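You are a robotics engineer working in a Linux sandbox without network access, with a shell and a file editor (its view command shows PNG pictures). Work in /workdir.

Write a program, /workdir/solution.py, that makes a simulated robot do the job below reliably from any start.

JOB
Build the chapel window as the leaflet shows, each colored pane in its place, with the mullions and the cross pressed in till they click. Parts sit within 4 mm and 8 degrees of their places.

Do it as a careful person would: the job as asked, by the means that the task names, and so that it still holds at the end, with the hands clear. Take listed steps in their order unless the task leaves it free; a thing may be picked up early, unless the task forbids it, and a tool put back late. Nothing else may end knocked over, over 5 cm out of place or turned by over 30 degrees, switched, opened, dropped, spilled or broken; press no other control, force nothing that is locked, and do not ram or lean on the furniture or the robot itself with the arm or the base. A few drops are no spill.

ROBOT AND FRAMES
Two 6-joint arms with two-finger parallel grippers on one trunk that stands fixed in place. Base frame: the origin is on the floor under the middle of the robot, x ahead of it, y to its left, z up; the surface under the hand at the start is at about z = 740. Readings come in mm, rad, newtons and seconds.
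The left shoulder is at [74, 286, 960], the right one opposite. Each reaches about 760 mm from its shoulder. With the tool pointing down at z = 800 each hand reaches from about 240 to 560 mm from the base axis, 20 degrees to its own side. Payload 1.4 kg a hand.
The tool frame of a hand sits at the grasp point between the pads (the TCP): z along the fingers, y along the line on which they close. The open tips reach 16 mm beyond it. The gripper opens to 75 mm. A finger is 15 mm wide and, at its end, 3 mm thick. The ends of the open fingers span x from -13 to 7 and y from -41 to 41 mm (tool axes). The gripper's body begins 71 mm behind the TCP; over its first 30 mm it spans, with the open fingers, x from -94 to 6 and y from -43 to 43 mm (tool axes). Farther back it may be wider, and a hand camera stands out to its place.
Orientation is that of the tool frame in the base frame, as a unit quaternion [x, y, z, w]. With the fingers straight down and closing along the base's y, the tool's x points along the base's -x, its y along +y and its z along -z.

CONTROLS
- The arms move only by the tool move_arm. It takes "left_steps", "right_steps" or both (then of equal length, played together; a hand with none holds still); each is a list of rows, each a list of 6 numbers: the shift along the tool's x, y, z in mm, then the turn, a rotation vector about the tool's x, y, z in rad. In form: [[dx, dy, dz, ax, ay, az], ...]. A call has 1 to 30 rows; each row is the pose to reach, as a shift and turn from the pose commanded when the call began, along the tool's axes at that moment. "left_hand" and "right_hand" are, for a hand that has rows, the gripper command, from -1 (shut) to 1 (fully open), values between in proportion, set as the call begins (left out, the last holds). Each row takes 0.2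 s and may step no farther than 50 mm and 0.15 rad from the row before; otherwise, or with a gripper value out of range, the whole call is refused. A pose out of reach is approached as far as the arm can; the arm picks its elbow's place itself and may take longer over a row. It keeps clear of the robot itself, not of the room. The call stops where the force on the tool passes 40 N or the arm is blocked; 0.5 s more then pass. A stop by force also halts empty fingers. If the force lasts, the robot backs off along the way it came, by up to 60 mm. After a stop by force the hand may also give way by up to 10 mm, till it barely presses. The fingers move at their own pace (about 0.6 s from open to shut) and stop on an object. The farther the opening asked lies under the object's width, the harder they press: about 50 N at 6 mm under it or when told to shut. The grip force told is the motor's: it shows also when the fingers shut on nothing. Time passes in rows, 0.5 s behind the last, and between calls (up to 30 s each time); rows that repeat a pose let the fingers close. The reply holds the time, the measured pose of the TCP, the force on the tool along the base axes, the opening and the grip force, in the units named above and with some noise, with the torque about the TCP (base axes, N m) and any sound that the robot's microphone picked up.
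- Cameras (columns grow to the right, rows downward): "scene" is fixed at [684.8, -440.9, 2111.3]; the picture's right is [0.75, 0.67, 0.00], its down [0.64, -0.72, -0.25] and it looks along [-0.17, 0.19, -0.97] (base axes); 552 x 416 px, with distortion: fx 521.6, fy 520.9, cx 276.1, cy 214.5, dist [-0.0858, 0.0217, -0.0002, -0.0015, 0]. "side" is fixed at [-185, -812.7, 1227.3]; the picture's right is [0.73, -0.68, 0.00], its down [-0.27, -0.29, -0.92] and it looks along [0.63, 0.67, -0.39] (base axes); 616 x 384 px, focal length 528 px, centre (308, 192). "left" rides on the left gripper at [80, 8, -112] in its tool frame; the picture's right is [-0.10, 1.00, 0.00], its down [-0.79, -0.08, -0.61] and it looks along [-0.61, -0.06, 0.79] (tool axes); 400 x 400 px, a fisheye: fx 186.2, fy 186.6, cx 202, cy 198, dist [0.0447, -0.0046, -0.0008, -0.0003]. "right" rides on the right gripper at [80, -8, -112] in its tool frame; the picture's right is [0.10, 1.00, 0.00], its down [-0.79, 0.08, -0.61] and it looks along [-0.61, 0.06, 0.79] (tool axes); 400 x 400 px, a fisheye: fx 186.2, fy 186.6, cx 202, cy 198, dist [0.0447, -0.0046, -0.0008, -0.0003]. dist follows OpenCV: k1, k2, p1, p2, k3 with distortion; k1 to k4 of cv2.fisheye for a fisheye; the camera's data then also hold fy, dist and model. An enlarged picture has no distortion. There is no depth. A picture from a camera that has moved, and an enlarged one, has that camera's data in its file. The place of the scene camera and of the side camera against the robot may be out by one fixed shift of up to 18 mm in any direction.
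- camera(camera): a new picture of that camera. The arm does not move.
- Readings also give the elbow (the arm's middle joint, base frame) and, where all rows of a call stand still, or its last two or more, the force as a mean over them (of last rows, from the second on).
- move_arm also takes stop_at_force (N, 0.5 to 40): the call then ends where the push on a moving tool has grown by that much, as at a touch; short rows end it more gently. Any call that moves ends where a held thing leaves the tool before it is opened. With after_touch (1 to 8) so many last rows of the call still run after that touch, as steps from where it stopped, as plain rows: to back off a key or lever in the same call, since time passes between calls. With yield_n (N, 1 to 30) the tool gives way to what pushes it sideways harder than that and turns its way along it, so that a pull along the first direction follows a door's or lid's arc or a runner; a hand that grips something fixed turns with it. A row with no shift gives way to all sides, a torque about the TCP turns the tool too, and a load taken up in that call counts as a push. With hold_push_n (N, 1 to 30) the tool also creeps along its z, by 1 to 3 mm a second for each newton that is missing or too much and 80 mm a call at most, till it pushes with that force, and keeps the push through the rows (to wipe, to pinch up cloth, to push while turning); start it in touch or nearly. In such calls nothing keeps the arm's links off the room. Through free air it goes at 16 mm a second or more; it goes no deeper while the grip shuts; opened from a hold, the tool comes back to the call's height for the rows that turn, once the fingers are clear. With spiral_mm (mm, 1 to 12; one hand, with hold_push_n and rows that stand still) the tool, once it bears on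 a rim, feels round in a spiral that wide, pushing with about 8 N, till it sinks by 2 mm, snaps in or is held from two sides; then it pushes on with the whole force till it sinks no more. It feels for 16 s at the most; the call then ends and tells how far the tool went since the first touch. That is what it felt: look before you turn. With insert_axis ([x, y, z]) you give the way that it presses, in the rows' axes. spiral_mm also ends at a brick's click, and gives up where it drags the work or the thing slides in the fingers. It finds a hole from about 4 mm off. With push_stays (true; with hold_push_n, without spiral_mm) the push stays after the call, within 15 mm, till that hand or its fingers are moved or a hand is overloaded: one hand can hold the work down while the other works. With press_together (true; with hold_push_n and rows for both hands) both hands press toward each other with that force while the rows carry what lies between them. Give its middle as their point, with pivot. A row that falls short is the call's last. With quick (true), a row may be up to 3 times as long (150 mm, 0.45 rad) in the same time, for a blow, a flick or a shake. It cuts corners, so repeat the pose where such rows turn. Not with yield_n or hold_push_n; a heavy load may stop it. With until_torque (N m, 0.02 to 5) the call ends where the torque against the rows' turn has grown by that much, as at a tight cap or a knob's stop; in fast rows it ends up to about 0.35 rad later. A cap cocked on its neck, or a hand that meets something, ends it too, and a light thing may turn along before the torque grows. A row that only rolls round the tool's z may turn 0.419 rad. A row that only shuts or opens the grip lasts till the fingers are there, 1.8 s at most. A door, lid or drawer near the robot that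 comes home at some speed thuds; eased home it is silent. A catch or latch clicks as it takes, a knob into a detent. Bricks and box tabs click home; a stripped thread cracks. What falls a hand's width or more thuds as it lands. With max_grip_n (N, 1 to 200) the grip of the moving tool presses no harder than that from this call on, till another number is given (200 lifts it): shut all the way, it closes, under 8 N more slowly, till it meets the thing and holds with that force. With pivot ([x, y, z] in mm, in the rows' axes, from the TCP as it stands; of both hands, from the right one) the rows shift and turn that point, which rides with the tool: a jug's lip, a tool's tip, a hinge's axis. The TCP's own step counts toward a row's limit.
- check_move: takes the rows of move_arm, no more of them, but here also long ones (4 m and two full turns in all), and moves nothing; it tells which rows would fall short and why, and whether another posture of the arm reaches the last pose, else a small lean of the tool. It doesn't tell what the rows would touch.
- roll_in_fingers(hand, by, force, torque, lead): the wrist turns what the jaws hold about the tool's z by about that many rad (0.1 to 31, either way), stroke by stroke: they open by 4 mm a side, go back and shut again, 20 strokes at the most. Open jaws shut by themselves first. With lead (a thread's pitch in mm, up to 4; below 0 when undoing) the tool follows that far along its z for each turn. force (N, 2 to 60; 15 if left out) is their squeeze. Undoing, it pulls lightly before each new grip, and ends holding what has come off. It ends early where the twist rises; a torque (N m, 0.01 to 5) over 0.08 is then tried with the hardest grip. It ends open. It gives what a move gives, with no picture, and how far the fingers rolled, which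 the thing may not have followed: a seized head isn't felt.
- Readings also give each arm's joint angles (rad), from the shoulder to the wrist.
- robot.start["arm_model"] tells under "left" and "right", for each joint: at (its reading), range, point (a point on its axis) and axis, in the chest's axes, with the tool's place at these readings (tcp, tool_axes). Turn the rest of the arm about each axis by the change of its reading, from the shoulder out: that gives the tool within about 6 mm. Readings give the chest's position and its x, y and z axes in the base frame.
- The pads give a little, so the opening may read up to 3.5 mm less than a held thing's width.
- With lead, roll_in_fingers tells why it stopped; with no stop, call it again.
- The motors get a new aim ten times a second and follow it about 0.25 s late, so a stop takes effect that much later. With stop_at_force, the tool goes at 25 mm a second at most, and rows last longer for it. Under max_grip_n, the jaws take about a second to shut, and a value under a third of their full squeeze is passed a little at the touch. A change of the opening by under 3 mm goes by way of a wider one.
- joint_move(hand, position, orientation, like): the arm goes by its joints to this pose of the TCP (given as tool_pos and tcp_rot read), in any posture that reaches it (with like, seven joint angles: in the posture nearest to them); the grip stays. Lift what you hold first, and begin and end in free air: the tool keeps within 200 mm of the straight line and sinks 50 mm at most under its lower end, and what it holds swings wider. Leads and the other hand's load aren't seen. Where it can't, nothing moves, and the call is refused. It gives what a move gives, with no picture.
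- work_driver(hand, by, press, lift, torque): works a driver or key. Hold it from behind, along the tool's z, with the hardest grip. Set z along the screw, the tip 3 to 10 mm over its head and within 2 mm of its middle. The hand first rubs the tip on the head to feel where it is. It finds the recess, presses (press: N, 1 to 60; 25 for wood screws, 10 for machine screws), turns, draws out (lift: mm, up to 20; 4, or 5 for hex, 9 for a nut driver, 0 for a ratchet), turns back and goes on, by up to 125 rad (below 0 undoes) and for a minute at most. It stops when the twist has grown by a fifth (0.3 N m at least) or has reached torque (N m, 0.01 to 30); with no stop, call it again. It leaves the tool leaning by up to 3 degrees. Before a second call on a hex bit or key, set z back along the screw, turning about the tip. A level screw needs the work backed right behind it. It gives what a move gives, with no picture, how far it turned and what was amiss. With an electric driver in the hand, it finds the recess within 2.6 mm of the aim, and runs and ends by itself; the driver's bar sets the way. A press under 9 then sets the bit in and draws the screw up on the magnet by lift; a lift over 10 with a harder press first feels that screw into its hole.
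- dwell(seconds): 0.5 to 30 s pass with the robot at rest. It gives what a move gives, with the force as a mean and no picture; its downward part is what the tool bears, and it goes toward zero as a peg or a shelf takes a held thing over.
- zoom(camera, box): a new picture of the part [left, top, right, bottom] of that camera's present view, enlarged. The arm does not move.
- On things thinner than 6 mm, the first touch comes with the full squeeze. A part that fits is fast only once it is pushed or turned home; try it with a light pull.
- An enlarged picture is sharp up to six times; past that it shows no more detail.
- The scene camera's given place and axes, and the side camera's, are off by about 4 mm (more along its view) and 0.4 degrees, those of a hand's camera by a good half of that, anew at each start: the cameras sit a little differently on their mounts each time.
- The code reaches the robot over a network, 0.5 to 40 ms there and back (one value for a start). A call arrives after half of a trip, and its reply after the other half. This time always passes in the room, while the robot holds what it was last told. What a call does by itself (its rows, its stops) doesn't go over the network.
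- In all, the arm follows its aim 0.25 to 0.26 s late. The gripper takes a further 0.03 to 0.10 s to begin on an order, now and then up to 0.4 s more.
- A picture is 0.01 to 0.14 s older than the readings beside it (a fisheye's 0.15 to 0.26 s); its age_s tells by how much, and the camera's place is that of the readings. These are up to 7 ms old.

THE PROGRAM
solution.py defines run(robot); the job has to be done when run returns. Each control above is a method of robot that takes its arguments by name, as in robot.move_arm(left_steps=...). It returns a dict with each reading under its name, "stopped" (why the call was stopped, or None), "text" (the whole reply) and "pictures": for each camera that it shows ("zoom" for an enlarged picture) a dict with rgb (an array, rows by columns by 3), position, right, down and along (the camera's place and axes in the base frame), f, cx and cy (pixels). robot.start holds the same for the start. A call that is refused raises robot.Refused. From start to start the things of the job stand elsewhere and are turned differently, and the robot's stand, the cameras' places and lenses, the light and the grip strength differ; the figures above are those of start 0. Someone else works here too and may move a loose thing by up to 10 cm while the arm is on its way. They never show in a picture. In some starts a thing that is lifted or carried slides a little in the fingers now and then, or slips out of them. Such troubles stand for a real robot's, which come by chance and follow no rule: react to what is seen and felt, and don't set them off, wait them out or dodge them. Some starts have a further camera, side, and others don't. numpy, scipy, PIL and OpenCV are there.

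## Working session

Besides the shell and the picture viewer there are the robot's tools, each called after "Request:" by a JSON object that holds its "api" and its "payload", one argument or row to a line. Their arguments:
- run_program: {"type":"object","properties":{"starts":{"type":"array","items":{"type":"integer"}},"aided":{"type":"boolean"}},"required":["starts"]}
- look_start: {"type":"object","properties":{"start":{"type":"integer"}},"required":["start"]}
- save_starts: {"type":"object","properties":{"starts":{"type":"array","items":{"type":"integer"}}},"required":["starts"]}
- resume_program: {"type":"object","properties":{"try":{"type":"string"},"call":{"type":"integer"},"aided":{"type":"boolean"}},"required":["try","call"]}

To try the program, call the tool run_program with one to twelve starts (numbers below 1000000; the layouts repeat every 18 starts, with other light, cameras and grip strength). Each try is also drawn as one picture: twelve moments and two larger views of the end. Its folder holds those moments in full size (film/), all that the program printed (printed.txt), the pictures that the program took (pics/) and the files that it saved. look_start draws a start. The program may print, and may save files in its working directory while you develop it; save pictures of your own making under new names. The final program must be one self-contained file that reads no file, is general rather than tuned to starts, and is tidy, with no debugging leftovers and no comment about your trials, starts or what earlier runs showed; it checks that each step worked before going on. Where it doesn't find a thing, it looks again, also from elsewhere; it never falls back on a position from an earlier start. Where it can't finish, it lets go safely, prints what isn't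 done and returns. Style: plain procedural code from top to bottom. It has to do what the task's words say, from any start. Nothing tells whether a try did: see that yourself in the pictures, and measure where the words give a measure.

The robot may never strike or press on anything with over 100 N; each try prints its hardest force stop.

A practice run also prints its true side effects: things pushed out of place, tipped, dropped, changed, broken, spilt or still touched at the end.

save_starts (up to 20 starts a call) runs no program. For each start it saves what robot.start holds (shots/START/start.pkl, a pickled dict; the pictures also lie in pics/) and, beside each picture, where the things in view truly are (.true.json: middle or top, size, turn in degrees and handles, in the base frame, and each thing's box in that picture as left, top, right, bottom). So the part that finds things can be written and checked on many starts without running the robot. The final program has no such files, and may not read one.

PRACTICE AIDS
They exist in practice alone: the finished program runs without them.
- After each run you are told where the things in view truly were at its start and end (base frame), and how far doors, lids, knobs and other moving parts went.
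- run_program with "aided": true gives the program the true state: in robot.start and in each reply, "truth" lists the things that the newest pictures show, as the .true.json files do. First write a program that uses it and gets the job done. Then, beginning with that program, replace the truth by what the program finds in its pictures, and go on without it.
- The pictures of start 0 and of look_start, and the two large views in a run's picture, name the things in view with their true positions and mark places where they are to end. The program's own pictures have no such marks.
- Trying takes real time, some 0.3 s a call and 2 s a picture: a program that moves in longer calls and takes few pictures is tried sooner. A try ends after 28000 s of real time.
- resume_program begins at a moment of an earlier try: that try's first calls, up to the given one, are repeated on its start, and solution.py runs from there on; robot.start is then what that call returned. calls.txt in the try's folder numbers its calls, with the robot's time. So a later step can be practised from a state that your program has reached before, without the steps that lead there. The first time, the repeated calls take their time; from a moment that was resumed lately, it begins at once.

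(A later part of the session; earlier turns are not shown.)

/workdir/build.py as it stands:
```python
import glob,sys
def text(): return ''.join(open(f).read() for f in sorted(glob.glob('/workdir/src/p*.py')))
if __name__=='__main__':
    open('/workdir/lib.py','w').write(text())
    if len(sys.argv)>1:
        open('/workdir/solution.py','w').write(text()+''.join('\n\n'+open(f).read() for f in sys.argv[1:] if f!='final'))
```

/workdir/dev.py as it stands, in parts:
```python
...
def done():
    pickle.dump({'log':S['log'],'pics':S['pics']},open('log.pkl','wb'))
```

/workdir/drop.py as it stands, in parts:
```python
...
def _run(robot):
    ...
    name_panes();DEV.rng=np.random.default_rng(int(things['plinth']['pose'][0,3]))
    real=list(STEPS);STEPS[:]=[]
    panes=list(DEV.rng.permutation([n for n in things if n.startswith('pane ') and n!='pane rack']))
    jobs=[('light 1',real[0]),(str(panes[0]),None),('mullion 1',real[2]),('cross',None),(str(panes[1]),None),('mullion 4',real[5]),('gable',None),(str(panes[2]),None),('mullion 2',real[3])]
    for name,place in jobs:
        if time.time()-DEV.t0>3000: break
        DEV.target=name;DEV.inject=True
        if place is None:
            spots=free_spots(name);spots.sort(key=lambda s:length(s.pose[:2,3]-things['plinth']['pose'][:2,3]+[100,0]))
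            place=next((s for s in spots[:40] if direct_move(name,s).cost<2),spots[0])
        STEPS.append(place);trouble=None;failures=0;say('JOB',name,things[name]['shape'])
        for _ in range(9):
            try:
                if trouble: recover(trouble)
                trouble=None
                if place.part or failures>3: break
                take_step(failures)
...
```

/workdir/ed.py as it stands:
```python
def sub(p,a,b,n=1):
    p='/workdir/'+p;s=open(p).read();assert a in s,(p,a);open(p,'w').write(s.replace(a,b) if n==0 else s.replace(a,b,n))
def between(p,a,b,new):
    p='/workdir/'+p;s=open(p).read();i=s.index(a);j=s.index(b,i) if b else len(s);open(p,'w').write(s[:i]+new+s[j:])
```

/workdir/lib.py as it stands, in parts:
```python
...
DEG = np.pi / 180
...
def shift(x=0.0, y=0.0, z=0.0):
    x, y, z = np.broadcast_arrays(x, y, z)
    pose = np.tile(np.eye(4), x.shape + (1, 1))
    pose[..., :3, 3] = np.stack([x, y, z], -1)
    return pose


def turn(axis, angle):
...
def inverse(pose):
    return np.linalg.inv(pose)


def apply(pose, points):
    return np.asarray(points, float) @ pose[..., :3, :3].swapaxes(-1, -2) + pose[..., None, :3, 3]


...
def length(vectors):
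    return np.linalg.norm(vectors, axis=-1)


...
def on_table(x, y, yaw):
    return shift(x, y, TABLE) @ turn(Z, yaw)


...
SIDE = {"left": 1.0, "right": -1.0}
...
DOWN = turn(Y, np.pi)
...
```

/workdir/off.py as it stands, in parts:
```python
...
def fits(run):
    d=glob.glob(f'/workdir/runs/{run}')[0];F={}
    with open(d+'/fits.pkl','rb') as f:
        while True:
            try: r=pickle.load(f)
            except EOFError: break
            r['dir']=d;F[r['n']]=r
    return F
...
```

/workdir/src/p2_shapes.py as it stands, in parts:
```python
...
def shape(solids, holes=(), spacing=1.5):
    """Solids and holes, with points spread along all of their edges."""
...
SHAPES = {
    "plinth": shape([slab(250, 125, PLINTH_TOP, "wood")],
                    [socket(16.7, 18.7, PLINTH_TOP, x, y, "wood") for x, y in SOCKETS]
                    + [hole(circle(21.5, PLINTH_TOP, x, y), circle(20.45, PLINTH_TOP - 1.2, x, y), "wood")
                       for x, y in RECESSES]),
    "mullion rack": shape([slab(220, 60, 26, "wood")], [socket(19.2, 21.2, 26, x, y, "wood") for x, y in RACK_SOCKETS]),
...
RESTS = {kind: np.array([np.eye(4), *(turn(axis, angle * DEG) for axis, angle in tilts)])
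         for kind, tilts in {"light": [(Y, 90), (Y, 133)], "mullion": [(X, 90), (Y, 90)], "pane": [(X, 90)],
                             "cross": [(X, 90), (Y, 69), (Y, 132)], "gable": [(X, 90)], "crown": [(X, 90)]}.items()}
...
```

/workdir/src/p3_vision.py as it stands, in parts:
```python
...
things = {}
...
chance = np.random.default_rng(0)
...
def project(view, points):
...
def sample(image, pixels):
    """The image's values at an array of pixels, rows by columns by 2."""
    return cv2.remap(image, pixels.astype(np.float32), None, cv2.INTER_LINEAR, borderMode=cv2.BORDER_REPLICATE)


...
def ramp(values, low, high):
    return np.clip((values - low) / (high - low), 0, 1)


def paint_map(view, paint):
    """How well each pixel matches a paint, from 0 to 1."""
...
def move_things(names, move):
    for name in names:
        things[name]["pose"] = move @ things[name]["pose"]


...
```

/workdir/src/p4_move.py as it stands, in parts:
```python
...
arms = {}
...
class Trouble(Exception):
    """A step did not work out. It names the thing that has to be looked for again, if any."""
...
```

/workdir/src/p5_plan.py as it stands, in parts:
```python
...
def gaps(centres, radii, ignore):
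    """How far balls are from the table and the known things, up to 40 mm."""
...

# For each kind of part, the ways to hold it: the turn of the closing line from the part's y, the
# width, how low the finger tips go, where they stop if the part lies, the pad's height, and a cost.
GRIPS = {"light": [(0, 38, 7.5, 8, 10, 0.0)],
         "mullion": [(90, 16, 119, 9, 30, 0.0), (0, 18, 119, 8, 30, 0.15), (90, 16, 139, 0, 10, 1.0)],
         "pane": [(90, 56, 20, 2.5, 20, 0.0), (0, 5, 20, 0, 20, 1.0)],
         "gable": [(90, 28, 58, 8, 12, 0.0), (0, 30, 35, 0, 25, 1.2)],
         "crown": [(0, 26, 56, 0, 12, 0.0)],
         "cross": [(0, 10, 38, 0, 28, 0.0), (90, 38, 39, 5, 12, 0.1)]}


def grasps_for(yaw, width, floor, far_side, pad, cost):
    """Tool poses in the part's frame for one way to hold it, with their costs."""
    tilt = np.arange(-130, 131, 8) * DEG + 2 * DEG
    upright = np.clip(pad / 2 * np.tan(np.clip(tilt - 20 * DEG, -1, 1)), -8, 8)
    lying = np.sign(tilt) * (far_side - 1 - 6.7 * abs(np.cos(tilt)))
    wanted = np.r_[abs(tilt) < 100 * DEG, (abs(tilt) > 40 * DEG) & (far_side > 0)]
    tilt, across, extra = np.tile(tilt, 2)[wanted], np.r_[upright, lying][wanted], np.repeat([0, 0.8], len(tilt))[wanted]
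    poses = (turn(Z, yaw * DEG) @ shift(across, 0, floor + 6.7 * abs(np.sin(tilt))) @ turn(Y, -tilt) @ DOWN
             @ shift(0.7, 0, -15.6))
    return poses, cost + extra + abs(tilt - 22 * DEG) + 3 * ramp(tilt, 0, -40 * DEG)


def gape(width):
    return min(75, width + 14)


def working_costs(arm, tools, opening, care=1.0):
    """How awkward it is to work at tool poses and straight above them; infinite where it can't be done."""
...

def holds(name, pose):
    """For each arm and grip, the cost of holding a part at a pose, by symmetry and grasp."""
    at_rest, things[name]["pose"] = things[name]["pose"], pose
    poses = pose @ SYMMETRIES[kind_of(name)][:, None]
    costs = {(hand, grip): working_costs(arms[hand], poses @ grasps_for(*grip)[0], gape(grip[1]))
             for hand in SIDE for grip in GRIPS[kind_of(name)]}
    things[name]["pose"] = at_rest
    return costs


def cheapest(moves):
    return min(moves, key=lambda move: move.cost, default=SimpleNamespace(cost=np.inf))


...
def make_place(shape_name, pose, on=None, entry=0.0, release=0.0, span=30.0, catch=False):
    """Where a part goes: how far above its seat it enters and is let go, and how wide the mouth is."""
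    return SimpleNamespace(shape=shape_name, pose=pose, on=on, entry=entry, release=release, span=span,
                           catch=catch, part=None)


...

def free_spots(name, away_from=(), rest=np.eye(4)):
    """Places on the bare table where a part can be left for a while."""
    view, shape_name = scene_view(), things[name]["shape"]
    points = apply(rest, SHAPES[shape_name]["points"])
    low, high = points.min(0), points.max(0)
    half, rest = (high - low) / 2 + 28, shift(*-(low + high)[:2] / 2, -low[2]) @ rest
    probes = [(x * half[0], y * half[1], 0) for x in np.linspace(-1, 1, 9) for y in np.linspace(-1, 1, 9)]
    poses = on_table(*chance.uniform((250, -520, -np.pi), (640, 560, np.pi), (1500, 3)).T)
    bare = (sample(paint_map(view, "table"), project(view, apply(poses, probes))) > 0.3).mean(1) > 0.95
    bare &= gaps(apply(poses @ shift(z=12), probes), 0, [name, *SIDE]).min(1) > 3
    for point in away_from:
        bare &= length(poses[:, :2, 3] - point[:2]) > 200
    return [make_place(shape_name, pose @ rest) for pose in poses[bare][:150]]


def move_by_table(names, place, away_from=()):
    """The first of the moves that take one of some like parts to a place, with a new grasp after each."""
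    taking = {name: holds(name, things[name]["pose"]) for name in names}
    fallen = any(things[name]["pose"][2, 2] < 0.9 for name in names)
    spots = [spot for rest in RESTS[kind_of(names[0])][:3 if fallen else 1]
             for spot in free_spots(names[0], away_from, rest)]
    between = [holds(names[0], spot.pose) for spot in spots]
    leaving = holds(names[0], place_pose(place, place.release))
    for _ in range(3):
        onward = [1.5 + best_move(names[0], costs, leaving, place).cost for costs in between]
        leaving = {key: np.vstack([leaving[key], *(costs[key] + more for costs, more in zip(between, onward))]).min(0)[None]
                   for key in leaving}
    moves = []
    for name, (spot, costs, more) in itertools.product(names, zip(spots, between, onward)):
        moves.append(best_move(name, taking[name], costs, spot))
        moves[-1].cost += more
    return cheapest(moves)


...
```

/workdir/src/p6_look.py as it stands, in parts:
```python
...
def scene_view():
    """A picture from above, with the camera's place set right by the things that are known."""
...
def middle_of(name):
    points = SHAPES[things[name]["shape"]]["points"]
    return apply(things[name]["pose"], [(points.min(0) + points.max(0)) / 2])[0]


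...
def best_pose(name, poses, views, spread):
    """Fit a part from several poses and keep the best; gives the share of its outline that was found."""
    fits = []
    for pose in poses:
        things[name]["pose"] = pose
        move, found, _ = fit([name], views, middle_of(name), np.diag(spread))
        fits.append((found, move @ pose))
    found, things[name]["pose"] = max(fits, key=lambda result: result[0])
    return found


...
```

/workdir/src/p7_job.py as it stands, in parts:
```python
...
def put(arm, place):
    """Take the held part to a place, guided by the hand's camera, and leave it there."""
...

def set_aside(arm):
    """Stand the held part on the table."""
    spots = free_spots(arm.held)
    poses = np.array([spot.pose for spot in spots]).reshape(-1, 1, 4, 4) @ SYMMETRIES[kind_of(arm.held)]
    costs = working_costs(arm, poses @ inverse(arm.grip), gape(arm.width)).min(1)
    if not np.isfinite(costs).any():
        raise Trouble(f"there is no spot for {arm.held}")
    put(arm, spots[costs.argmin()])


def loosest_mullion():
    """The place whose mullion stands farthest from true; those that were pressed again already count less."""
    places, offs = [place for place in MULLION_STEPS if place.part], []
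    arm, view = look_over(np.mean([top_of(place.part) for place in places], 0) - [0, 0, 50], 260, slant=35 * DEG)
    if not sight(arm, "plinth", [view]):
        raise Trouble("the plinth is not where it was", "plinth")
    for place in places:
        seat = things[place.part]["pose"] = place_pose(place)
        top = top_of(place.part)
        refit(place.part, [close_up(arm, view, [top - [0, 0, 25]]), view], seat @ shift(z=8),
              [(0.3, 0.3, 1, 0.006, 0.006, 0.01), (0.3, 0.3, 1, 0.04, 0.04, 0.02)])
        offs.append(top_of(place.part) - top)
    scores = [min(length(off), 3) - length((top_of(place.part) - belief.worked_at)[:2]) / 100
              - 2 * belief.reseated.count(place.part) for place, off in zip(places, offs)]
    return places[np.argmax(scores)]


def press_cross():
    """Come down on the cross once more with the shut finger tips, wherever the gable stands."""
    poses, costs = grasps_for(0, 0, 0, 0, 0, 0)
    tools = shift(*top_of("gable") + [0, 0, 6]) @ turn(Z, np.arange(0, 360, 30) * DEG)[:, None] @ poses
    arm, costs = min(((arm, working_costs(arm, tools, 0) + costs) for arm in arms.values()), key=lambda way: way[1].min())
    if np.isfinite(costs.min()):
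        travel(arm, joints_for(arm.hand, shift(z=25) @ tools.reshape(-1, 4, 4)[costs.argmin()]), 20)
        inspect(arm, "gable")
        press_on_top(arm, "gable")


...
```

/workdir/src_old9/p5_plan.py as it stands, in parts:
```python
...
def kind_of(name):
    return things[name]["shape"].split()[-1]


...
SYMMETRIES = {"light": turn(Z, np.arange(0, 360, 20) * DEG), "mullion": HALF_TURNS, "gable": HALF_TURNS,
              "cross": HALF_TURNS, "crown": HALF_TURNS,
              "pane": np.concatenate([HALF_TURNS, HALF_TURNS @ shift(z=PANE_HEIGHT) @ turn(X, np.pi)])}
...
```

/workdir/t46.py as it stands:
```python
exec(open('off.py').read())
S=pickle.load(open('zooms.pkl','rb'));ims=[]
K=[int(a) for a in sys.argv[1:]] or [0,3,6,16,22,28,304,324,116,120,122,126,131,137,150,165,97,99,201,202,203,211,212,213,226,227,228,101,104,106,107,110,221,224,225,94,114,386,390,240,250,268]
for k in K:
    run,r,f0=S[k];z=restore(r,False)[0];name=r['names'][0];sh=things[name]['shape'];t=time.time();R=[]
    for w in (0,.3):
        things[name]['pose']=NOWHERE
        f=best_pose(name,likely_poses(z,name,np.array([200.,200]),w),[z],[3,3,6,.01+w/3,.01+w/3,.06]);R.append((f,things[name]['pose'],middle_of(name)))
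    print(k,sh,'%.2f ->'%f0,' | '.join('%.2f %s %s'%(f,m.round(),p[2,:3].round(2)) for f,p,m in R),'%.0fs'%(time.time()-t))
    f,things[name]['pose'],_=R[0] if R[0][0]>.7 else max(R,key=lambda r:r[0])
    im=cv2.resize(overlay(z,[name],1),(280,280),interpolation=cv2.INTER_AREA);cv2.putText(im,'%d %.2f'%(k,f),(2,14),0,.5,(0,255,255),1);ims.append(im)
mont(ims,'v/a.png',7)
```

View /workdir/v/a.png

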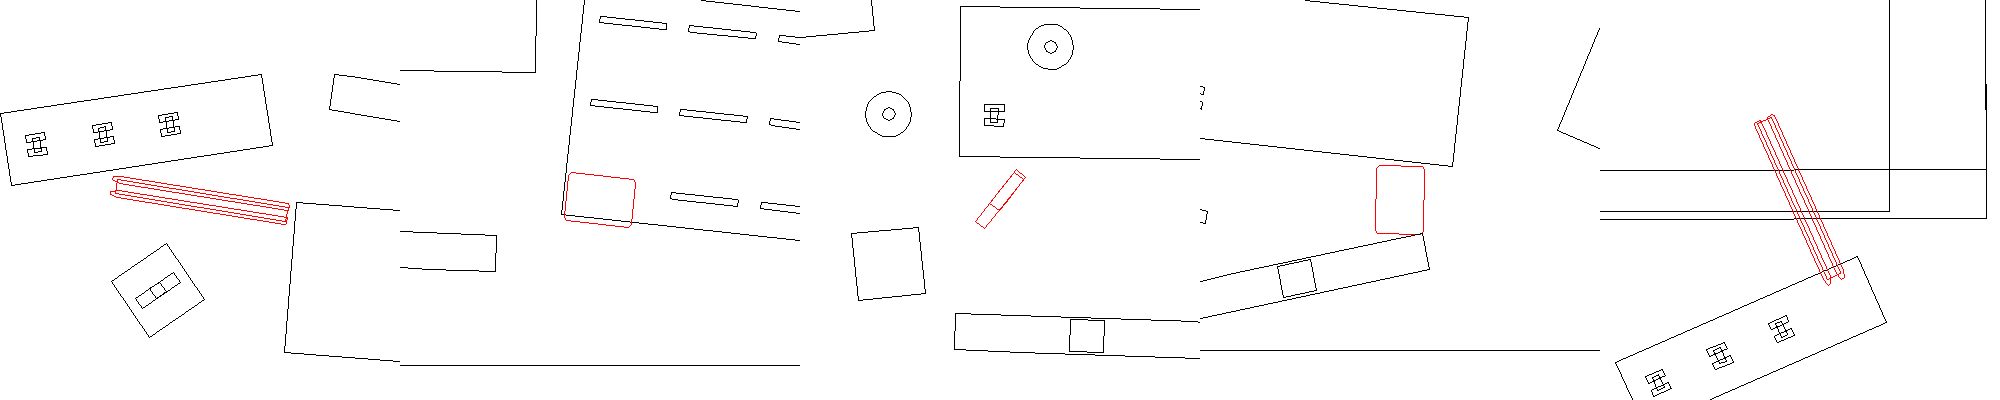

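```bash
cd /workdir && python3 - <<'E'
from ed import *
between('src/p5_plan.py','# For each kind of part, the ways to hold it','def gape','''# For each kind of part, the ways to hold it: the turn of the closing line from the part's y, the
# width, how low the finger tips go, where they stop if the part lies, the pad's height, a cost, and
# for a fallen part from which other side the fingers come.
GRIPS = {"light": [(0, 38, 7.5, 8, 10, 0.0, 0)],
         "mullion": [(90, 16, 119, 9, 30, 0.0, 0), (0, 18, 119, 8, 30, 0.15, 0), (90, 16, 139, 0, 10, 1.0, 0),
                     (90, 16, 50, 9, 30, 0.5, 180), (0, 18, 50, 8, 30, 0.5, 180)],
         "pane": [(90, 56, 20, 2.5, 20, 0.0, 0), (0, 5, 20, 0, 20, 1.0, 0), (90, 40, 20, 2.5, 20, 0.5, 90)],
         "gable": [(90, 28, 58, 8, 12, 0.0, 0), (0, 30, 35, 0, 25, 1.2, 0)],
         "crown": [(0, 26, 56, 0, 12, 0.0, 0)],
         "cross": [(0, 10, 38, 0, 28, 0.0, 0), (90, 38, 39, 5, 12, 0.1, 0),
                   (0, 10, 25, 5, 20, 0.5, 180), (90, 10, 25, 5, 20, 0.5, 180)]}


def grasps_for(yaw, width, floor, far_side, pad, cost, side):
    """Tool poses in the part's frame for one way to hold it, with their costs."""
    tilt = np.arange(-130, 131, 8) * DEG + 2 * DEG
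    upright = np.clip(pad / 2 * np.tan(np.clip(tilt - 20 * DEG, -1, 1)), -8, 8)
    lying = np.sign(tilt) * (far_side - 1 - 6.7 * abs(np.cos(tilt)))
    wanted = np.r_[abs(tilt) < 100 * DEG, (abs(tilt) > 40 * DEG) & (far_side > 0)]
    tilt, across, extra = np.tile(tilt, 2)[wanted], np.r_[upright, lying][wanted], np.repeat([0, 0.8], len(tilt))[wanted]
    poses = (shift(z=floor) @ turn(Y, side * DEG) @ turn(Z, yaw * DEG) @ shift(across, 0, 6.7 * abs(np.sin(tilt)))
             @ turn(Y, -tilt) @ DOWN @ shift(0.7, 0, -15.6))
    return poses, cost + extra + abs(tilt - 22 * DEG) + 3 * ramp(tilt, 0, -40 * DEG)


''')
between('src/p5_plan.py','def holds','def cheapest','''def holds(name, pose):
    """For each arm and grip, the cost of holding a part at a pose, by symmetry and grasp."""
    at_rest, things[name]["pose"] = things[name]["pose"], pose
    poses, costs = pose @ SYMMETRIES[kind_of(name)][:, None], {}
    for hand, grip in itertools.product(SIDE, GRIPS[kind_of(name)]):
        tools = poses @ grasps_for(*grip)[0]
        usable = has_fallen(name) or not grip[-1]
        costs[hand, grip] = working_costs(arms[hand], tools, gape(grip[1])) if usable else np.full(tools.shape[:2], np.inf)
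    things[name]["pose"] = at_rest
    return costs


''')
sub('src/p5_plan.py','def holds','''def has_fallen(name):
    return (things[name]["pose"] @ SYMMETRIES[kind_of(name)])[:, 2, 2].max() < 0.9


def holds''')
sub('src/p5_plan.py','''    fallen = any(things[name]["pose"][2, 2] < 0.9 for name in names)
    spots = [spot for rest in RESTS[kind_of(names[0])][:3 if fallen else 1]
             for spot in free_spots(names[0], away_from, rest)]
''','''    spots = free_spots(names[0], any(map(has_fallen, names)), away_from)
''')
between('src/p5_plan.py','def free_spots','def move_by_table','''def free_spots(name, or_lying, away_from=()):
    """Places on the bare table where a part can be left for a while."""
    view, shape_name, spots = scene_view(), things[name]["shape"], []
    for rest in RESTS[kind_of(name)][:3 if or_lying and kind_of(name) == "mullion" else 1 + or_lying]:
        points = apply(rest, SHAPES[shape_name]["points"])
        low, high = points.min(0), points.max(0)
        half, rest = (high - low) / 2 + 28, shift(*-(low + high)[:2] / 2, -low[2]) @ rest
        probes = [(x * half[0], y * half[1], 0) for x in np.linspace(-1, 1, 9) for y in np.linspace(-1, 1, 9)]
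        poses = on_table(*chance.uniform((250, -520, -np.pi), (640, 560, np.pi), (1500, 3)).T)
        bare = (sample(paint_map(view, "table"), project(view, apply(poses, probes))) > 0.3).mean(1) > 0.95
        bare &= gaps(apply(poses @ shift(z=12), probes), 0, [name, *SIDE]).min(1) > 3
        for point in away_from:
            bare &= length(poses[:, :2, 3] - point[:2]) > 200
        spots += [make_place(shape_name, pose @ rest) for pose in poses[bare][:150]]
    return spots


''')
sub('src/p5_plan.py','[:3 if or_lying and kind_of(name) == "mullion" else 1 + or_lying]','[:3 if or_lying else 1]')
sub('src/p7_job.py','grasps_for(0, 0, 0, 0, 0, 0)','grasps_for(0, 0, 0, 0, 0, 0, 0)')
between('src/p7_job.py','def set_aside','def loosest','''def set_aside(arm):
    """Leave the held part on the table, upright if that can be done."""
    spots = free_spots(arm.held, True)
    poses = np.array([spot.pose for spot in spots]).reshape(-1, 1, 4, 4) @ SYMMETRIES[kind_of(arm.held)]
    costs = (working_costs(arm, poses @ inverse(arm.grip), gape(arm.width)) + 4 * (1 - poses[..., 2, 2])).min(1)
    if not np.isfinite(costs).any():
        raise Trouble(f"there is no spot for {arm.held}")
    put(arm, spots[costs.argmin()])


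''')
sub('src/p6_look.py','''        fits.append((found, move @ pose))
    found, things[name]["pose"] = max''','''        move_things([name], move)
        fits.append((found * (gaps(middle_of(name)[None], 0, [name, *SIDE])[0] > -2), move @ pose))
    found, things[name]["pose"] = max''')
sub('drop.py','free_spots(name)','free_spots(name,False)')
E
python3 t48.py; python3 t46.py 99 100 201 203; grep -n "free_spots\|grasps_for" t24.py
```

```text
030_start20 504 mullion 1 [533. 223. 748.] [ 1. -0. -0.]
    left 18 tilt 108 cost 5.8 -> (array([388., 442., 748.]), array([-1.,  0.,  0.])) 25s
    left 18 tilt 56 cost 1.7 -> plinth 25s
030_start22 145 pane 9 [ 306. -203.  759.] [ 0.01  0.98 -0.21]
    right 40 tilt 90 cost 5.1 -> (array([ 283., -501.,  742.]), array([0., 1., 0.])) 17s
    right 56 tilt 56 cost 1.4 -> plinth 17s
030_start22 373 cross [380.  66. 766.] [-0.75 -0.01 -0.67]
   none 23s taking {('left', 10): 0, ('left', 38): 0, ('right', 10): 0, ('right', 38): 0}
030_start25 562 pane 3 [ 469. -312.  765.] [0. 1. 0.]
    right 56 tilt 100 cost 4.1 -> plinth 14s
030_start25 750 pane 9 [293. -87. 743.] [-0. -1.  0.]
    right 40 tilt 90 cost 6.6 -> (array([ 246., -537.,  742.]), array([0., 1., 0.])) 15s
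    right 56 tilt 124 cost 1.4 -> plinth 15s
030_start29 480 mullion 1 [677. 102. 759.] [-0.98 -0.01  0.2 ]
   none 29s taking {('left', 16): 0, ('left', 18): 0, ('right', 16): 0, ('right', 18): 0}
030_start29 778 pane 5 [ 552. -295.  743.] [ 0. -1.  0.]
    right 56 tilt 104 cost 5.1 -> (array([ 288., -476.,  742.]), array([0., 1., 0.])) 15s
    right 56 tilt 56 cost 1.4 -> plinth 15s
030_start20 613 pane 4 [327. -31. 743.] [ 0. -1.  0.]
    left 56 tilt 80 cost 2.2 -> plinth 14s
light
    left 38 tilt 104 cost 8.3 -> (array([324., 447., 759.]), array([-1.,  0.,  0.])) 41s
    left 38 tilt 48 cost 0.8 -> plinth 42s
99 red pane 0.86 -> 0.88 [ 306. -209.  739.] [-0.  1.  0.] | 0.70 [ 290. -218.  774.] [-0.97  0.19  0.13] 6s
100 red pane 0.70 -> 0.89 [ 307. -210.  739.] [-0.    1.    0.01] | 0.69 [ 291. -219.  772.] [ 0.97 -0.19  0.12] 5s
201 yellow pane 0.32 -> 0.99 [ 472. -317.  766.] [ 0.    1.   -0.01] | 1.00 [ 471. -317.  766.] [ 0.   -1.    0.04] 5s
203 yellow pane 0.47 -> 0.40 [ 475. -328.  772.] [-0.  1.  0.] | 0.84 [ 473. -317.  763.] [0.63 0.45 0.64] 5s
18:    poses,costs=grasps_for(0,0,0,0,0,0);tools=shift(*top_of('gable')+[0,0,6])@turn(Z,np.arange(0,360,30)*DEG)[:,None]@poses
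```

```bash
cd /workdir && python3 - <<'E'
from ed import *
sub('src/p6_look.py','(gaps(middle_of(name)[None], 0, [name, *SIDE])[0] > -2)','(gaps(middle_of(name)[None] + [0, 0, 5], 0, [name, *SIDE])[0] > 0)')
sub('t24.py','grasps_for(0,0,0,0,0,0)','grasps_for(0,0,0,0,0,0,0)')
E
(timeout 500 python3 t24.py 1 6 | cut -c1-600) & (timeout 500 python3 t24.py 3 9 | cut -c1-600) ; wait; python3 build.py hooks.py; python3 -c "import solution"
```

```text
3 48s l38/24(0.0) l38/24(0.0) l16/32(0.3) l16/40(0.3) l16/40(0.4) l16/48(0.5) [p2@273,-108]r56/24(1.6)l56/24(0.0) l56/48(0.5) [p3@299,-40]r56/24(1.7)l56/32(0.2) l56/48(0.9) [p8@267,-44]r56/24(1.6)l56/24(0.0) r56/48(1.4) [p4@385,-8]r56/24(1.6)l56/24(0.0) [p7@267,-160]r56/24(1.6)l56/24(0.0) [p5@266,-89]r56/24(1.7)l56/32(0.2) l28/32(0.2) l38/32(1.6) CROWN 7.1 press 0.3
9 51s l38/24(0.0) l38/0(0.8) l16/56(0.7) l16/40(0.4) l16/32(0.2) l16/24(0.0) r56/32(0.5) [p6@293,-497]r56/7(3.7)r56/40(0.3) [p2@345,-44]r5/24(3.0)l56/24(0.5) [p1@474,-380]r5/24(2.8)r56/32(0.2) r56/40(0.3) [p0@361,-489]r56/15(4.1)r56/48(0.7) r56/32(0.2) [p7@291,-488]r5/24(2.9)r56/40(0.3) [p4@342,-120]r56/15(4.0)l56/24(0.7) l30/48(1.8) l10/56(2.1) CROWN 3.9 press 0.5
1 25s l38/24(0.0) l38/24(0.0) l16/40(0.3) l16/40(0.3) l16/40(0.3) l16/48(0.5) r56/40(0.4) r5/32(1.8) [p3@278,-253]r56/24(2.3)l56/40(0.8) r56/40(0.4) r5/32(1.8) [p0@271,-285]r56/24(2.1)l56/48(0.6) r56/40(0.4) r5/40(1.4) [p4@416,103]r56/32(2.6)l56/40(0.8) r30/40(1.5) r10/56(0.6) CROWN 3.8 press 0.5
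6 165s l38/24(0.0) [m2@298,388]l16/32(1.9)[m1@259,482]l16/40(2.0)l38/40(1.8) l16/24(0.0) l16/24(0.0) l16/32(0.2) l16/48(0.5) [p2@285,-125]r56/24(1.6)l56/24(0.1) l56/48(0.6) [p3@333,-182]r56/24(1.8)l56/32(0.2) [p0@325,-36]r56/24(1.6)l56/24(0.1) [p8@295,-52]r56/32(1.8)l56/32(0.2) [p1@297,1]r56/24(1.8)l56/32(0.2) [p4@416,-17]r56/24(1.6)l56/24(0.1) [p7@330,-98]r56/24(1.7)l56/32(0.2) [p5@288,-162]r56/24(1.8)l56/32(0.2) l28/32(0.2) l38/40(0.4) CROWN inf press 0.4
```

Request:
{"api": "run_program", "payload": {
  "starts": [37,39,42,45],
  "aided": true
}}

```text
start 37: the program ran to its end; ended at 578 s after 196 calls; force stops 0; side effects: none; picture: runs/031_start37/film.png
truly, at the start (base frame, mm): window plinth middle [486.0, -16.0, 752.0], turned 54.0 degrees; flameless tea light middle [381.0, 280.0, 758.0], turned 28.0 degrees; flameless tea light middle [393.0, 401.0, 758.0], turned -97.0 degrees; green pane middle [428.0, -399.0, 766.0], turned -96.0 degrees; red pane middle [374.0, -242.0, 766.0], turned -96.0 degrees; green pane middle [505.0, -332.0, 766.0], turned -96.0 degrees; blue pane middle [358.0, -392.0, 766.0], turned -96.0 degrees; yellow pane middle [513.0, -257.0, 766.0], turned -96.0 degrees; blue pane middle [443.0, -250.0, 766.0], turned -96.0 degrees; purple pane middle [497.0, -406.0, 766.0], turned -96.0 degrees; white pane middle [435.0, -324.0, 766.0], turned -96.0 degrees; purple pane middle [366.0, -317.0, 766.0], turned -96.0 degrees; window gable middle [309.0, -8.0, 775.0], turned 83.0 degrees; grooved mullion middle [539.0, 341.0, 820.0], turned -67.0 degrees; grooved mullion middle [562.0, 290.0, 820.0], turned -67.0 degrees; grooved mullion middle [584.0, 238.0, 820.0], turned -67.0 degrees
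truly, at the end (base frame, mm): window plinth middle [486.0, -16.0, 752.0], turned 54.0 degrees; flameless tea light middle [427.0, 214.0, 758.0], turned 32.0 degrees; flameless tea light middle [432.0, -38.0, 776.0], turned -164.0 degrees; green pane middle [428.0, -399.0, 766.0], turned -96.0 degrees; red pane middle [374.0, -242.0, 766.0], turned -96.0 degrees; green pane middle [505.0, -332.0, 766.0], turned -96.0 degrees; blue pane middle [358.0, -392.0, 766.0], turned -96.0 degrees; yellow pane middle [513.0, -257.0, 766.0], turned -96.0 degrees; blue pane middle [443.0, -250.0, 766.0], turned -96.0 degrees; purple pane middle [497.0, -406.0, 766.0], turned -96.0 degrees; white pane middle [435.0, -324.0, 766.0], turned -96.0 degrees; purple pane middle [366.0, -317.0, 766.0], turned -96.0 degrees; window gable middle [309.0, -8.0, 775.0], turned 83.0 degrees; grooved mullion middle [539.0, 341.0, 820.0], turned -67.0 degrees; grooved mullion middle [562.0, 290.0, 820.0], turned -67.0 degrees; grooved mullion middle [584.0, 238.0, 820.0], turned -67.0 degrees
Given up: no hand can take a light to its place
Not in place: light, mullion, mullion, mullion, mullion, green pane, red pane, green pane, blue pane, yellow pane, blue pane, purple pane, white pane, purple pane, gable, cross

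start 39: the program ran to its end; ended at 1466 s after 718 calls; force stops 0; side effects: none; picture: runs/031_start39/film.png
truly, at the start (base frame, mm): window plinth middle [521.0, 147.0, 752.0], turned -91.0 degrees; flameless tea light middle [461.0, 605.0, 758.0], turned -124.0 degrees; flameless tea light middle [509.0, 505.0, 758.0], turned -60.0 degrees; green pane middle [503.0, -261.0, 766.0], turned -80.0 degrees; red pane middle [408.0, -125.0, 766.0], turned -80.0 degrees; green pane middle [559.0, -175.0, 766.0], turned -80.0 degrees; blue pane middle [435.0, -273.0, 766.0], turned -80.0 degrees; yellow pane middle [546.0, -101.0, 766.0], turned -80.0 degrees; blue pane middle [477.0, -113.0, 766.0], turned -80.0 degrees; purple pane middle [572.0, -249.0, 766.0], turned -80.0 degrees; white pane middle [490.0, -187.0, 766.0], turned -80.0 degrees; purple pane middle [421.0, -199.0, 766.0], turned -80.0 degrees; window gable middle [375.0, 142.0, 775.0], turned 76.0 degrees; grooved mullion middle [615.0, 512.0, 820.0], turned -93.0 degrees; grooved mullion middle [611.0, 456.0, 820.0], turned -93.0 degrees; grooved mullion middle [608.0, 400.0, 820.0], turned -93.0 degrees
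truly, at the end (base frame, mm): window plinth middle [521.0, 148.0, 752.0], turned -91.0 degrees; flameless tea light middle [550.0, 198.0, 776.0], turned -175.0 degrees; flameless tea light middle [550.0, 97.0, 776.0], turned -90.0 degrees; green pane middle [493.0, 84.0, 784.0], turned -91.0 degrees; red pane middle [493.0, 148.0, 784.0], turned -91.0 degrees; green pane middle [494.0, 213.0, 784.0], turned 90.0 degrees; blue pane middle [492.0, 83.0, 824.0], turned -90.0 degrees; yellow pane middle [493.0, 148.0, 824.0], turned 89.0 degrees; blue pane middle [494.0, 212.0, 824.0], turned -90.0 degrees; purple pane middle [494.0, 212.0, 864.0], turned 89.0 degrees; white pane middle [493.0, 148.0, 864.0], turned 89.0 degrees; purple pane middle [492.0, 85.0, 864.0], turned -91.0 degrees; window gable middle [493.0, 147.0, 921.0], turned 89.0 degrees; grooved mullion middle [492.0, 52.0, 823.0], turned -91.0 degrees; grooved mullion middle [493.0, 116.0, 823.0], turned -91.0 degrees; grooved mullion middle [493.0, 180.0, 823.0], turned -91.0 degrees

start 42: the program ran to its end; ended at 1894 s after 870 calls; force stops 0; side effects: none; picture: runs/031_start42/film.png
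truly, at the start (base frame, mm): window plinth middle [548.0, 161.0, 752.0], turned -91.0 degrees; flameless tea light middle [388.0, 329.0, 758.0], turned 70.0 degrees; flameless tea light middle [678.0, 419.0, 758.0], turned 106.0 degrees; green pane middle [522.0, -287.0, 766.0], turned -88.0 degrees; red pane middle [447.0, -139.0, 766.0], turned -88.0 degrees; green pane middle [590.0, -210.0, 766.0], turned -88.0 degrees; blue pane middle [452.0, -289.0, 766.0], turned -88.0 degrees; yellow pane middle [587.0, -135.0, 766.0], turned -88.0 degrees; blue pane middle [517.0, -137.0, 766.0], turned -88.0 degrees; purple pane middle [592.0, -285.0, 766.0], turned -88.0 degrees; white pane middle [520.0, -212.0, 766.0], turned -88.0 degrees; purple pane middle [450.0, -214.0, 766.0], turned -88.0 degrees; window gable middle [413.0, 153.0, 775.0], turned -107.0 degrees; grooved mullion middle [603.0, 502.0, 820.0], turned -97.0 degrees; grooved mullion middle [596.0, 446.0, 820.0], turned -97.0 degrees; grooved mullion middle [588.0, 391.0, 820.0], turned -97.0 degrees
truly, at the end (base frame, mm): window plinth middle [548.0, 161.0, 752.0], turned -91.0 degrees; flameless tea light middle [579.0, 210.0, 776.0], turned 41.0 degrees; flameless tea light middle [577.0, 110.0, 776.0], turned 35.0 degrees; green pane middle [522.0, 226.0, 784.0], turned -91.0 degrees; red pane middle [520.0, 162.0, 784.0], turned -91.0 degrees; green pane middle [519.0, 98.0, 784.0], turned 88.0 degrees; blue pane middle [519.0, 99.0, 824.0], turned -91.0 degrees; yellow pane middle [521.0, 161.0, 824.0], turned 89.0 degrees; blue pane middle [522.0, 227.0, 824.0], turned -92.0 degrees; purple pane middle [519.0, 99.0, 864.0], turned 89.0 degrees; white pane middle [520.0, 162.0,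 864.0], turned 89.0 degrees; purple pane middle [522.0, 226.0, 864.0], turned 89.0 degrees; window gable middle [521.0, 161.0, 921.0], turned -91.0 degrees; grooved mullion middle [520.0, 130.0, 823.0], turned -91.0 degrees; grooved mullion middle [518.0, 66.0, 823.0], turned -91.0 degrees; grooved mullion middle [521.0, 194.0, 823.0], turned 89.0 degrees

start 45: the program ran to its end; ended at 1738 s after 894 calls; force stops 0; side effects: none; picture: runs/031_start45/film.png
truly, at the start (base frame, mm): window plinth middle [463.0, 4.0, 752.0], turned 96.0 degrees; flameless tea light middle [341.0, 385.0, 758.0], turned -79.0 degrees; flameless tea light middle [538.0, 305.0, 758.0], turned 66.0 degrees; green pane middle [289.0, -372.0, 766.0], turned -92.0 degrees; red pane middle [226.0, -219.0, 766.0], turned -92.0 degrees; green pane middle [362.0, -300.0, 766.0], turned -92.0 degrees; blue pane middle [219.0, -369.0, 766.0], turned -92.0 degrees; yellow pane middle [365.0, -225.0, 766.0], turned -92.0 degrees; blue pane middle [295.0, -222.0, 766.0], turned -92.0 degrees; purple pane middle [359.0, -375.0, 766.0], turned -92.0 degrees; white pane middle [292.0, -297.0, 766.0], turned -92.0 degrees; purple pane middle [222.0, -294.0, 766.0], turned -92.0 degrees; window gable middle [274.0, -36.0, 775.0], turned -91.0 degrees; grooved mullion middle [451.0, 372.0, 820.0], turned -87.0 degrees; grooved mullion middle [454.0, 316.0, 820.0], turned -87.0 degrees; grooved mullion middle [456.0, 260.0, 820.0], turned -87.0 degrees
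truly, at the end (base frame, mm): window plinth middle [464.0, 3.0, 752.0], turned 96.0 degrees; flameless tea light middle [439.0, -48.0, 776.0], turned 178.0 degrees; flameless tea light middle [428.0, 50.0, 776.0], turned -38.0 degrees; green pane middle [485.0, 70.0, 784.0], turned -84.0 degrees; red pane middle [491.0, 7.0, 784.0], turned -84.0 degrees; green pane middle [498.0, -58.0, 784.0], turned -84.0 degrees; blue pane middle [485.0, 70.0, 824.0], turned -84.0 degrees; yellow pane middle [492.0, 6.0, 824.0], turned -84.0 degrees; blue pane middle [498.0, -58.0, 824.0], turned -84.0 degrees; purple pane middle [498.0, -58.0, 864.0], turned -84.0 degrees; white pane middle [492.0, 5.0, 864.0], turned -84.0 degrees; purple pane middle [485.0, 70.0, 864.0], turned -84.0 degrees; window gable middle [492.0, 6.0, 921.0], turned -84.0 degrees; grooved mullion middle [482.0, 102.0, 823.0], turned -84.0 degrees; grooved mullion middle [488.0, 38.0, 823.0], turned -84.0 degrees; grooved mullion middle [495.0, -26.0, 823.0], turned -84.0 degrees
```

```bash
cd /workdir; for s in 39 42 45; do echo == $s; grep -E "TROUBLE|!!|END|False" runs/031_start$s/dev.txt | sed -E 's/ move_arm//; s/ None$//' | cut -c1-110 | tr '\n' ';'; echo; done; grep -v "fit#\|settle\|truth" runs/031_start37/dev.txt | cut -c1-170 | head -50
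```

```text
== 39
[142 344s]    !! snap;[169 404s]    !! snap;[202 483s]    !! snap;[203 486s]    !! left hand out of reach, approached as far as the arm can row 1 (row 1: the arm can't take tha;[203 486s] TROUBLE the left arm stopped: out of reach | missing None [(None, 25.0), (None, 75.0)];[234 560s]    !! snap;[235 562s]    !! left hand out of reach, approached as far as the arm can row 1 (row 1: the arm can't take tha;[235 562s] TROUBLE the left arm stopped: out of reach | missing None [(None, 25.1), (None, 75.0)];[714 1721s]    !! snap;[718 1730s] END latched 5 filled 17 t 1466.3;
== 42
[164 547s]    !! snap;[166 551s]    !! pop;[181 579s]    !! snap;[223 681s]    !! snap;[267 783s]    !! snap;[300 871s]    !! snap;[367 1040s]    !! thud;[865 2316s]    !! snap;[870 2331s] END latched 5 filled 17 t 1893.9;
== 45
[94 261s] TROUBLE light 2 can't be put there as it is held | missing None [('light 2', 36.2), (None, 74.9)];[99 267s] TROUBLE light 2 can't be put there as it is held | missing None [('light 2', 36.2), (None, 74.9)];[104 272s] TROUBLE light 2 can't be put there as it is held | missing None [('light 2', 36.2), (None, 74.9)];[182 461s]    !! snap;[183 463s]    !! left hand out of reach, approached as far as the arm can row 1 (row 1: the arm can't take tha;[183 463s] TROUBLE the left arm stopped: out of reach | missing None [(None, 25.1), (None, 74.9)];[220 545s]    !! snap;[251 615s]    !! snap;[279 679s]    !! snap;[313 754s]    !! thud;[633 1531s] TROUBLE pane 5 does not go in | missing None [(None, 65.7), ('pane 5', 55.5)];[639 1541s] TROUBLE pane 5 can't be put there as it is held | missing None [(None, 65.7), ('pane 5', 55.5)];[644 1551s] TROUBLE pane 5 can't be put there as it is held | missing None [(None, 65.7), ('pane 5', 55.5)];[889 2203s]    !! snap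;[894 2219s] END latched 5 filled 17 t 1738.0;
[10 34s] confirm plinth True [495. -14. 740.] 54
[12 42s] confirm pane rack True [ 442. -326.  740.] 83
[16 57s] confirm mullion rack True [578. 263. 740.] 113
[21 75s] confirm gable True [319. -10. 740.] 83
[26 94s] confirm holder True [345. 176. 740.] 112
[28 100s] confirm light 1 True [399. 404. 740.] 0
[30 104s] confirm light 2 True [388. 280. 740.] 0
[34 120s] ===== light 1 light -> plinth left 38 tilt 24 cost 0.03
[43 144s] closed 36.2 [0.43 0.   0.3 ]
[48 159s]    look [ 9.5 -1.7 -1.7] [10.2 -2.7 27.7] tilt 1.1 F[-2.1  1.5  0.4]
[55 173s]    look [-0.1  0.3 -0.2] [-0.4 -2.   6.2] tilt 0.2 F[ 0.7 -0.7 -0.8]
[58 179s]    look [-0.6  0.1  0.5] [-0.4 -2.8  6.7] tilt 0.2 F[ 0.2 -0.5  0.2]
[58 179s] over [-0.4 -2.8  6.7] tilt 0.2 F[ 0.2 -0.5  0.2]
[59 181s] dip 0.8 [ 0.2  1.6 -4.2] tilt 1.2 F[-3.   2.8  1.1]
[59 181s] let go [ 0.2  1.6 -4.2] tilt 1.2 F[-3.   2.8  1.1]
[63 188s] seated light 1 True
[63 188s] PUT light 1 latched 0
[63 188s] ===== light 2 light -> plinth left 38 tilt 24 cost 0.03
[65 195s] TROUBLE the light 2 is not where it was | missing light 2 [(None, 51.9), (None, 75.0)]
[84 235s]    look [4.2 0.5 1. ] 
[84 235s] locate light 2 [434. 215. 755.] True [436. 214. 742.] [-0.  0. -1.]
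[85 261s] TROUBLE no hand can take a light to its place | missing light 2 [(None, 51.9), (None, 75.0)]
[96 291s]    look [2.2 1.3 1.2] 
[97 317s] TROUBLE no hand can take a light to its place | missing light 2 [(None, 51.9), (None, 75.0)]
[108 348s]    look [3.  2.  0.4] 
[109 374s] TROUBLE no hand can take a light to its place | missing light 2 [(None, 51.9), (None, 75.0)]
[120 406s]    look [2.7 1.8 0.4] 
[121 433s] TROUBLE no hand can take a light to its place | missing light 2 [(None, 51.9), (None, 75.0)]
[132 469s]    look [2.9 1.6 0.5] 
[133 495s] TROUBLE no hand can take a light to its place | missing light 2 [(None, 51.9), (None, 75.0)]
[144 529s]    look [2.4 1.3 0.7] 
[145 556s] TROUBLE no hand can take a light to its place | missing light 2 [(None, 51.9), (None, 75.0)]
[156 589s]    look [0.8 0.2 0.8] 
[157 617s] TROUBLE no hand can take a light to its place | missing light 2 [(None, 51.9), (None, 75.0)]
[168 649s]    look [2.  1.7 0.6] 
[169 676s] TROUBLE no hand can take a light to its place | missing light 2 [(None, 51.9), (None, 75.0)]
[180 707s]    look [1.7 1.  0.5] 
[181 735s] TROUBLE no hand can take a light to its place | missing light 2 [(None, 51.9), (None, 75.0)]
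[192 767s]    look [1.2 0.3 0.3] 
[196 817s] END latched 0 filled 1 t 578.3
```

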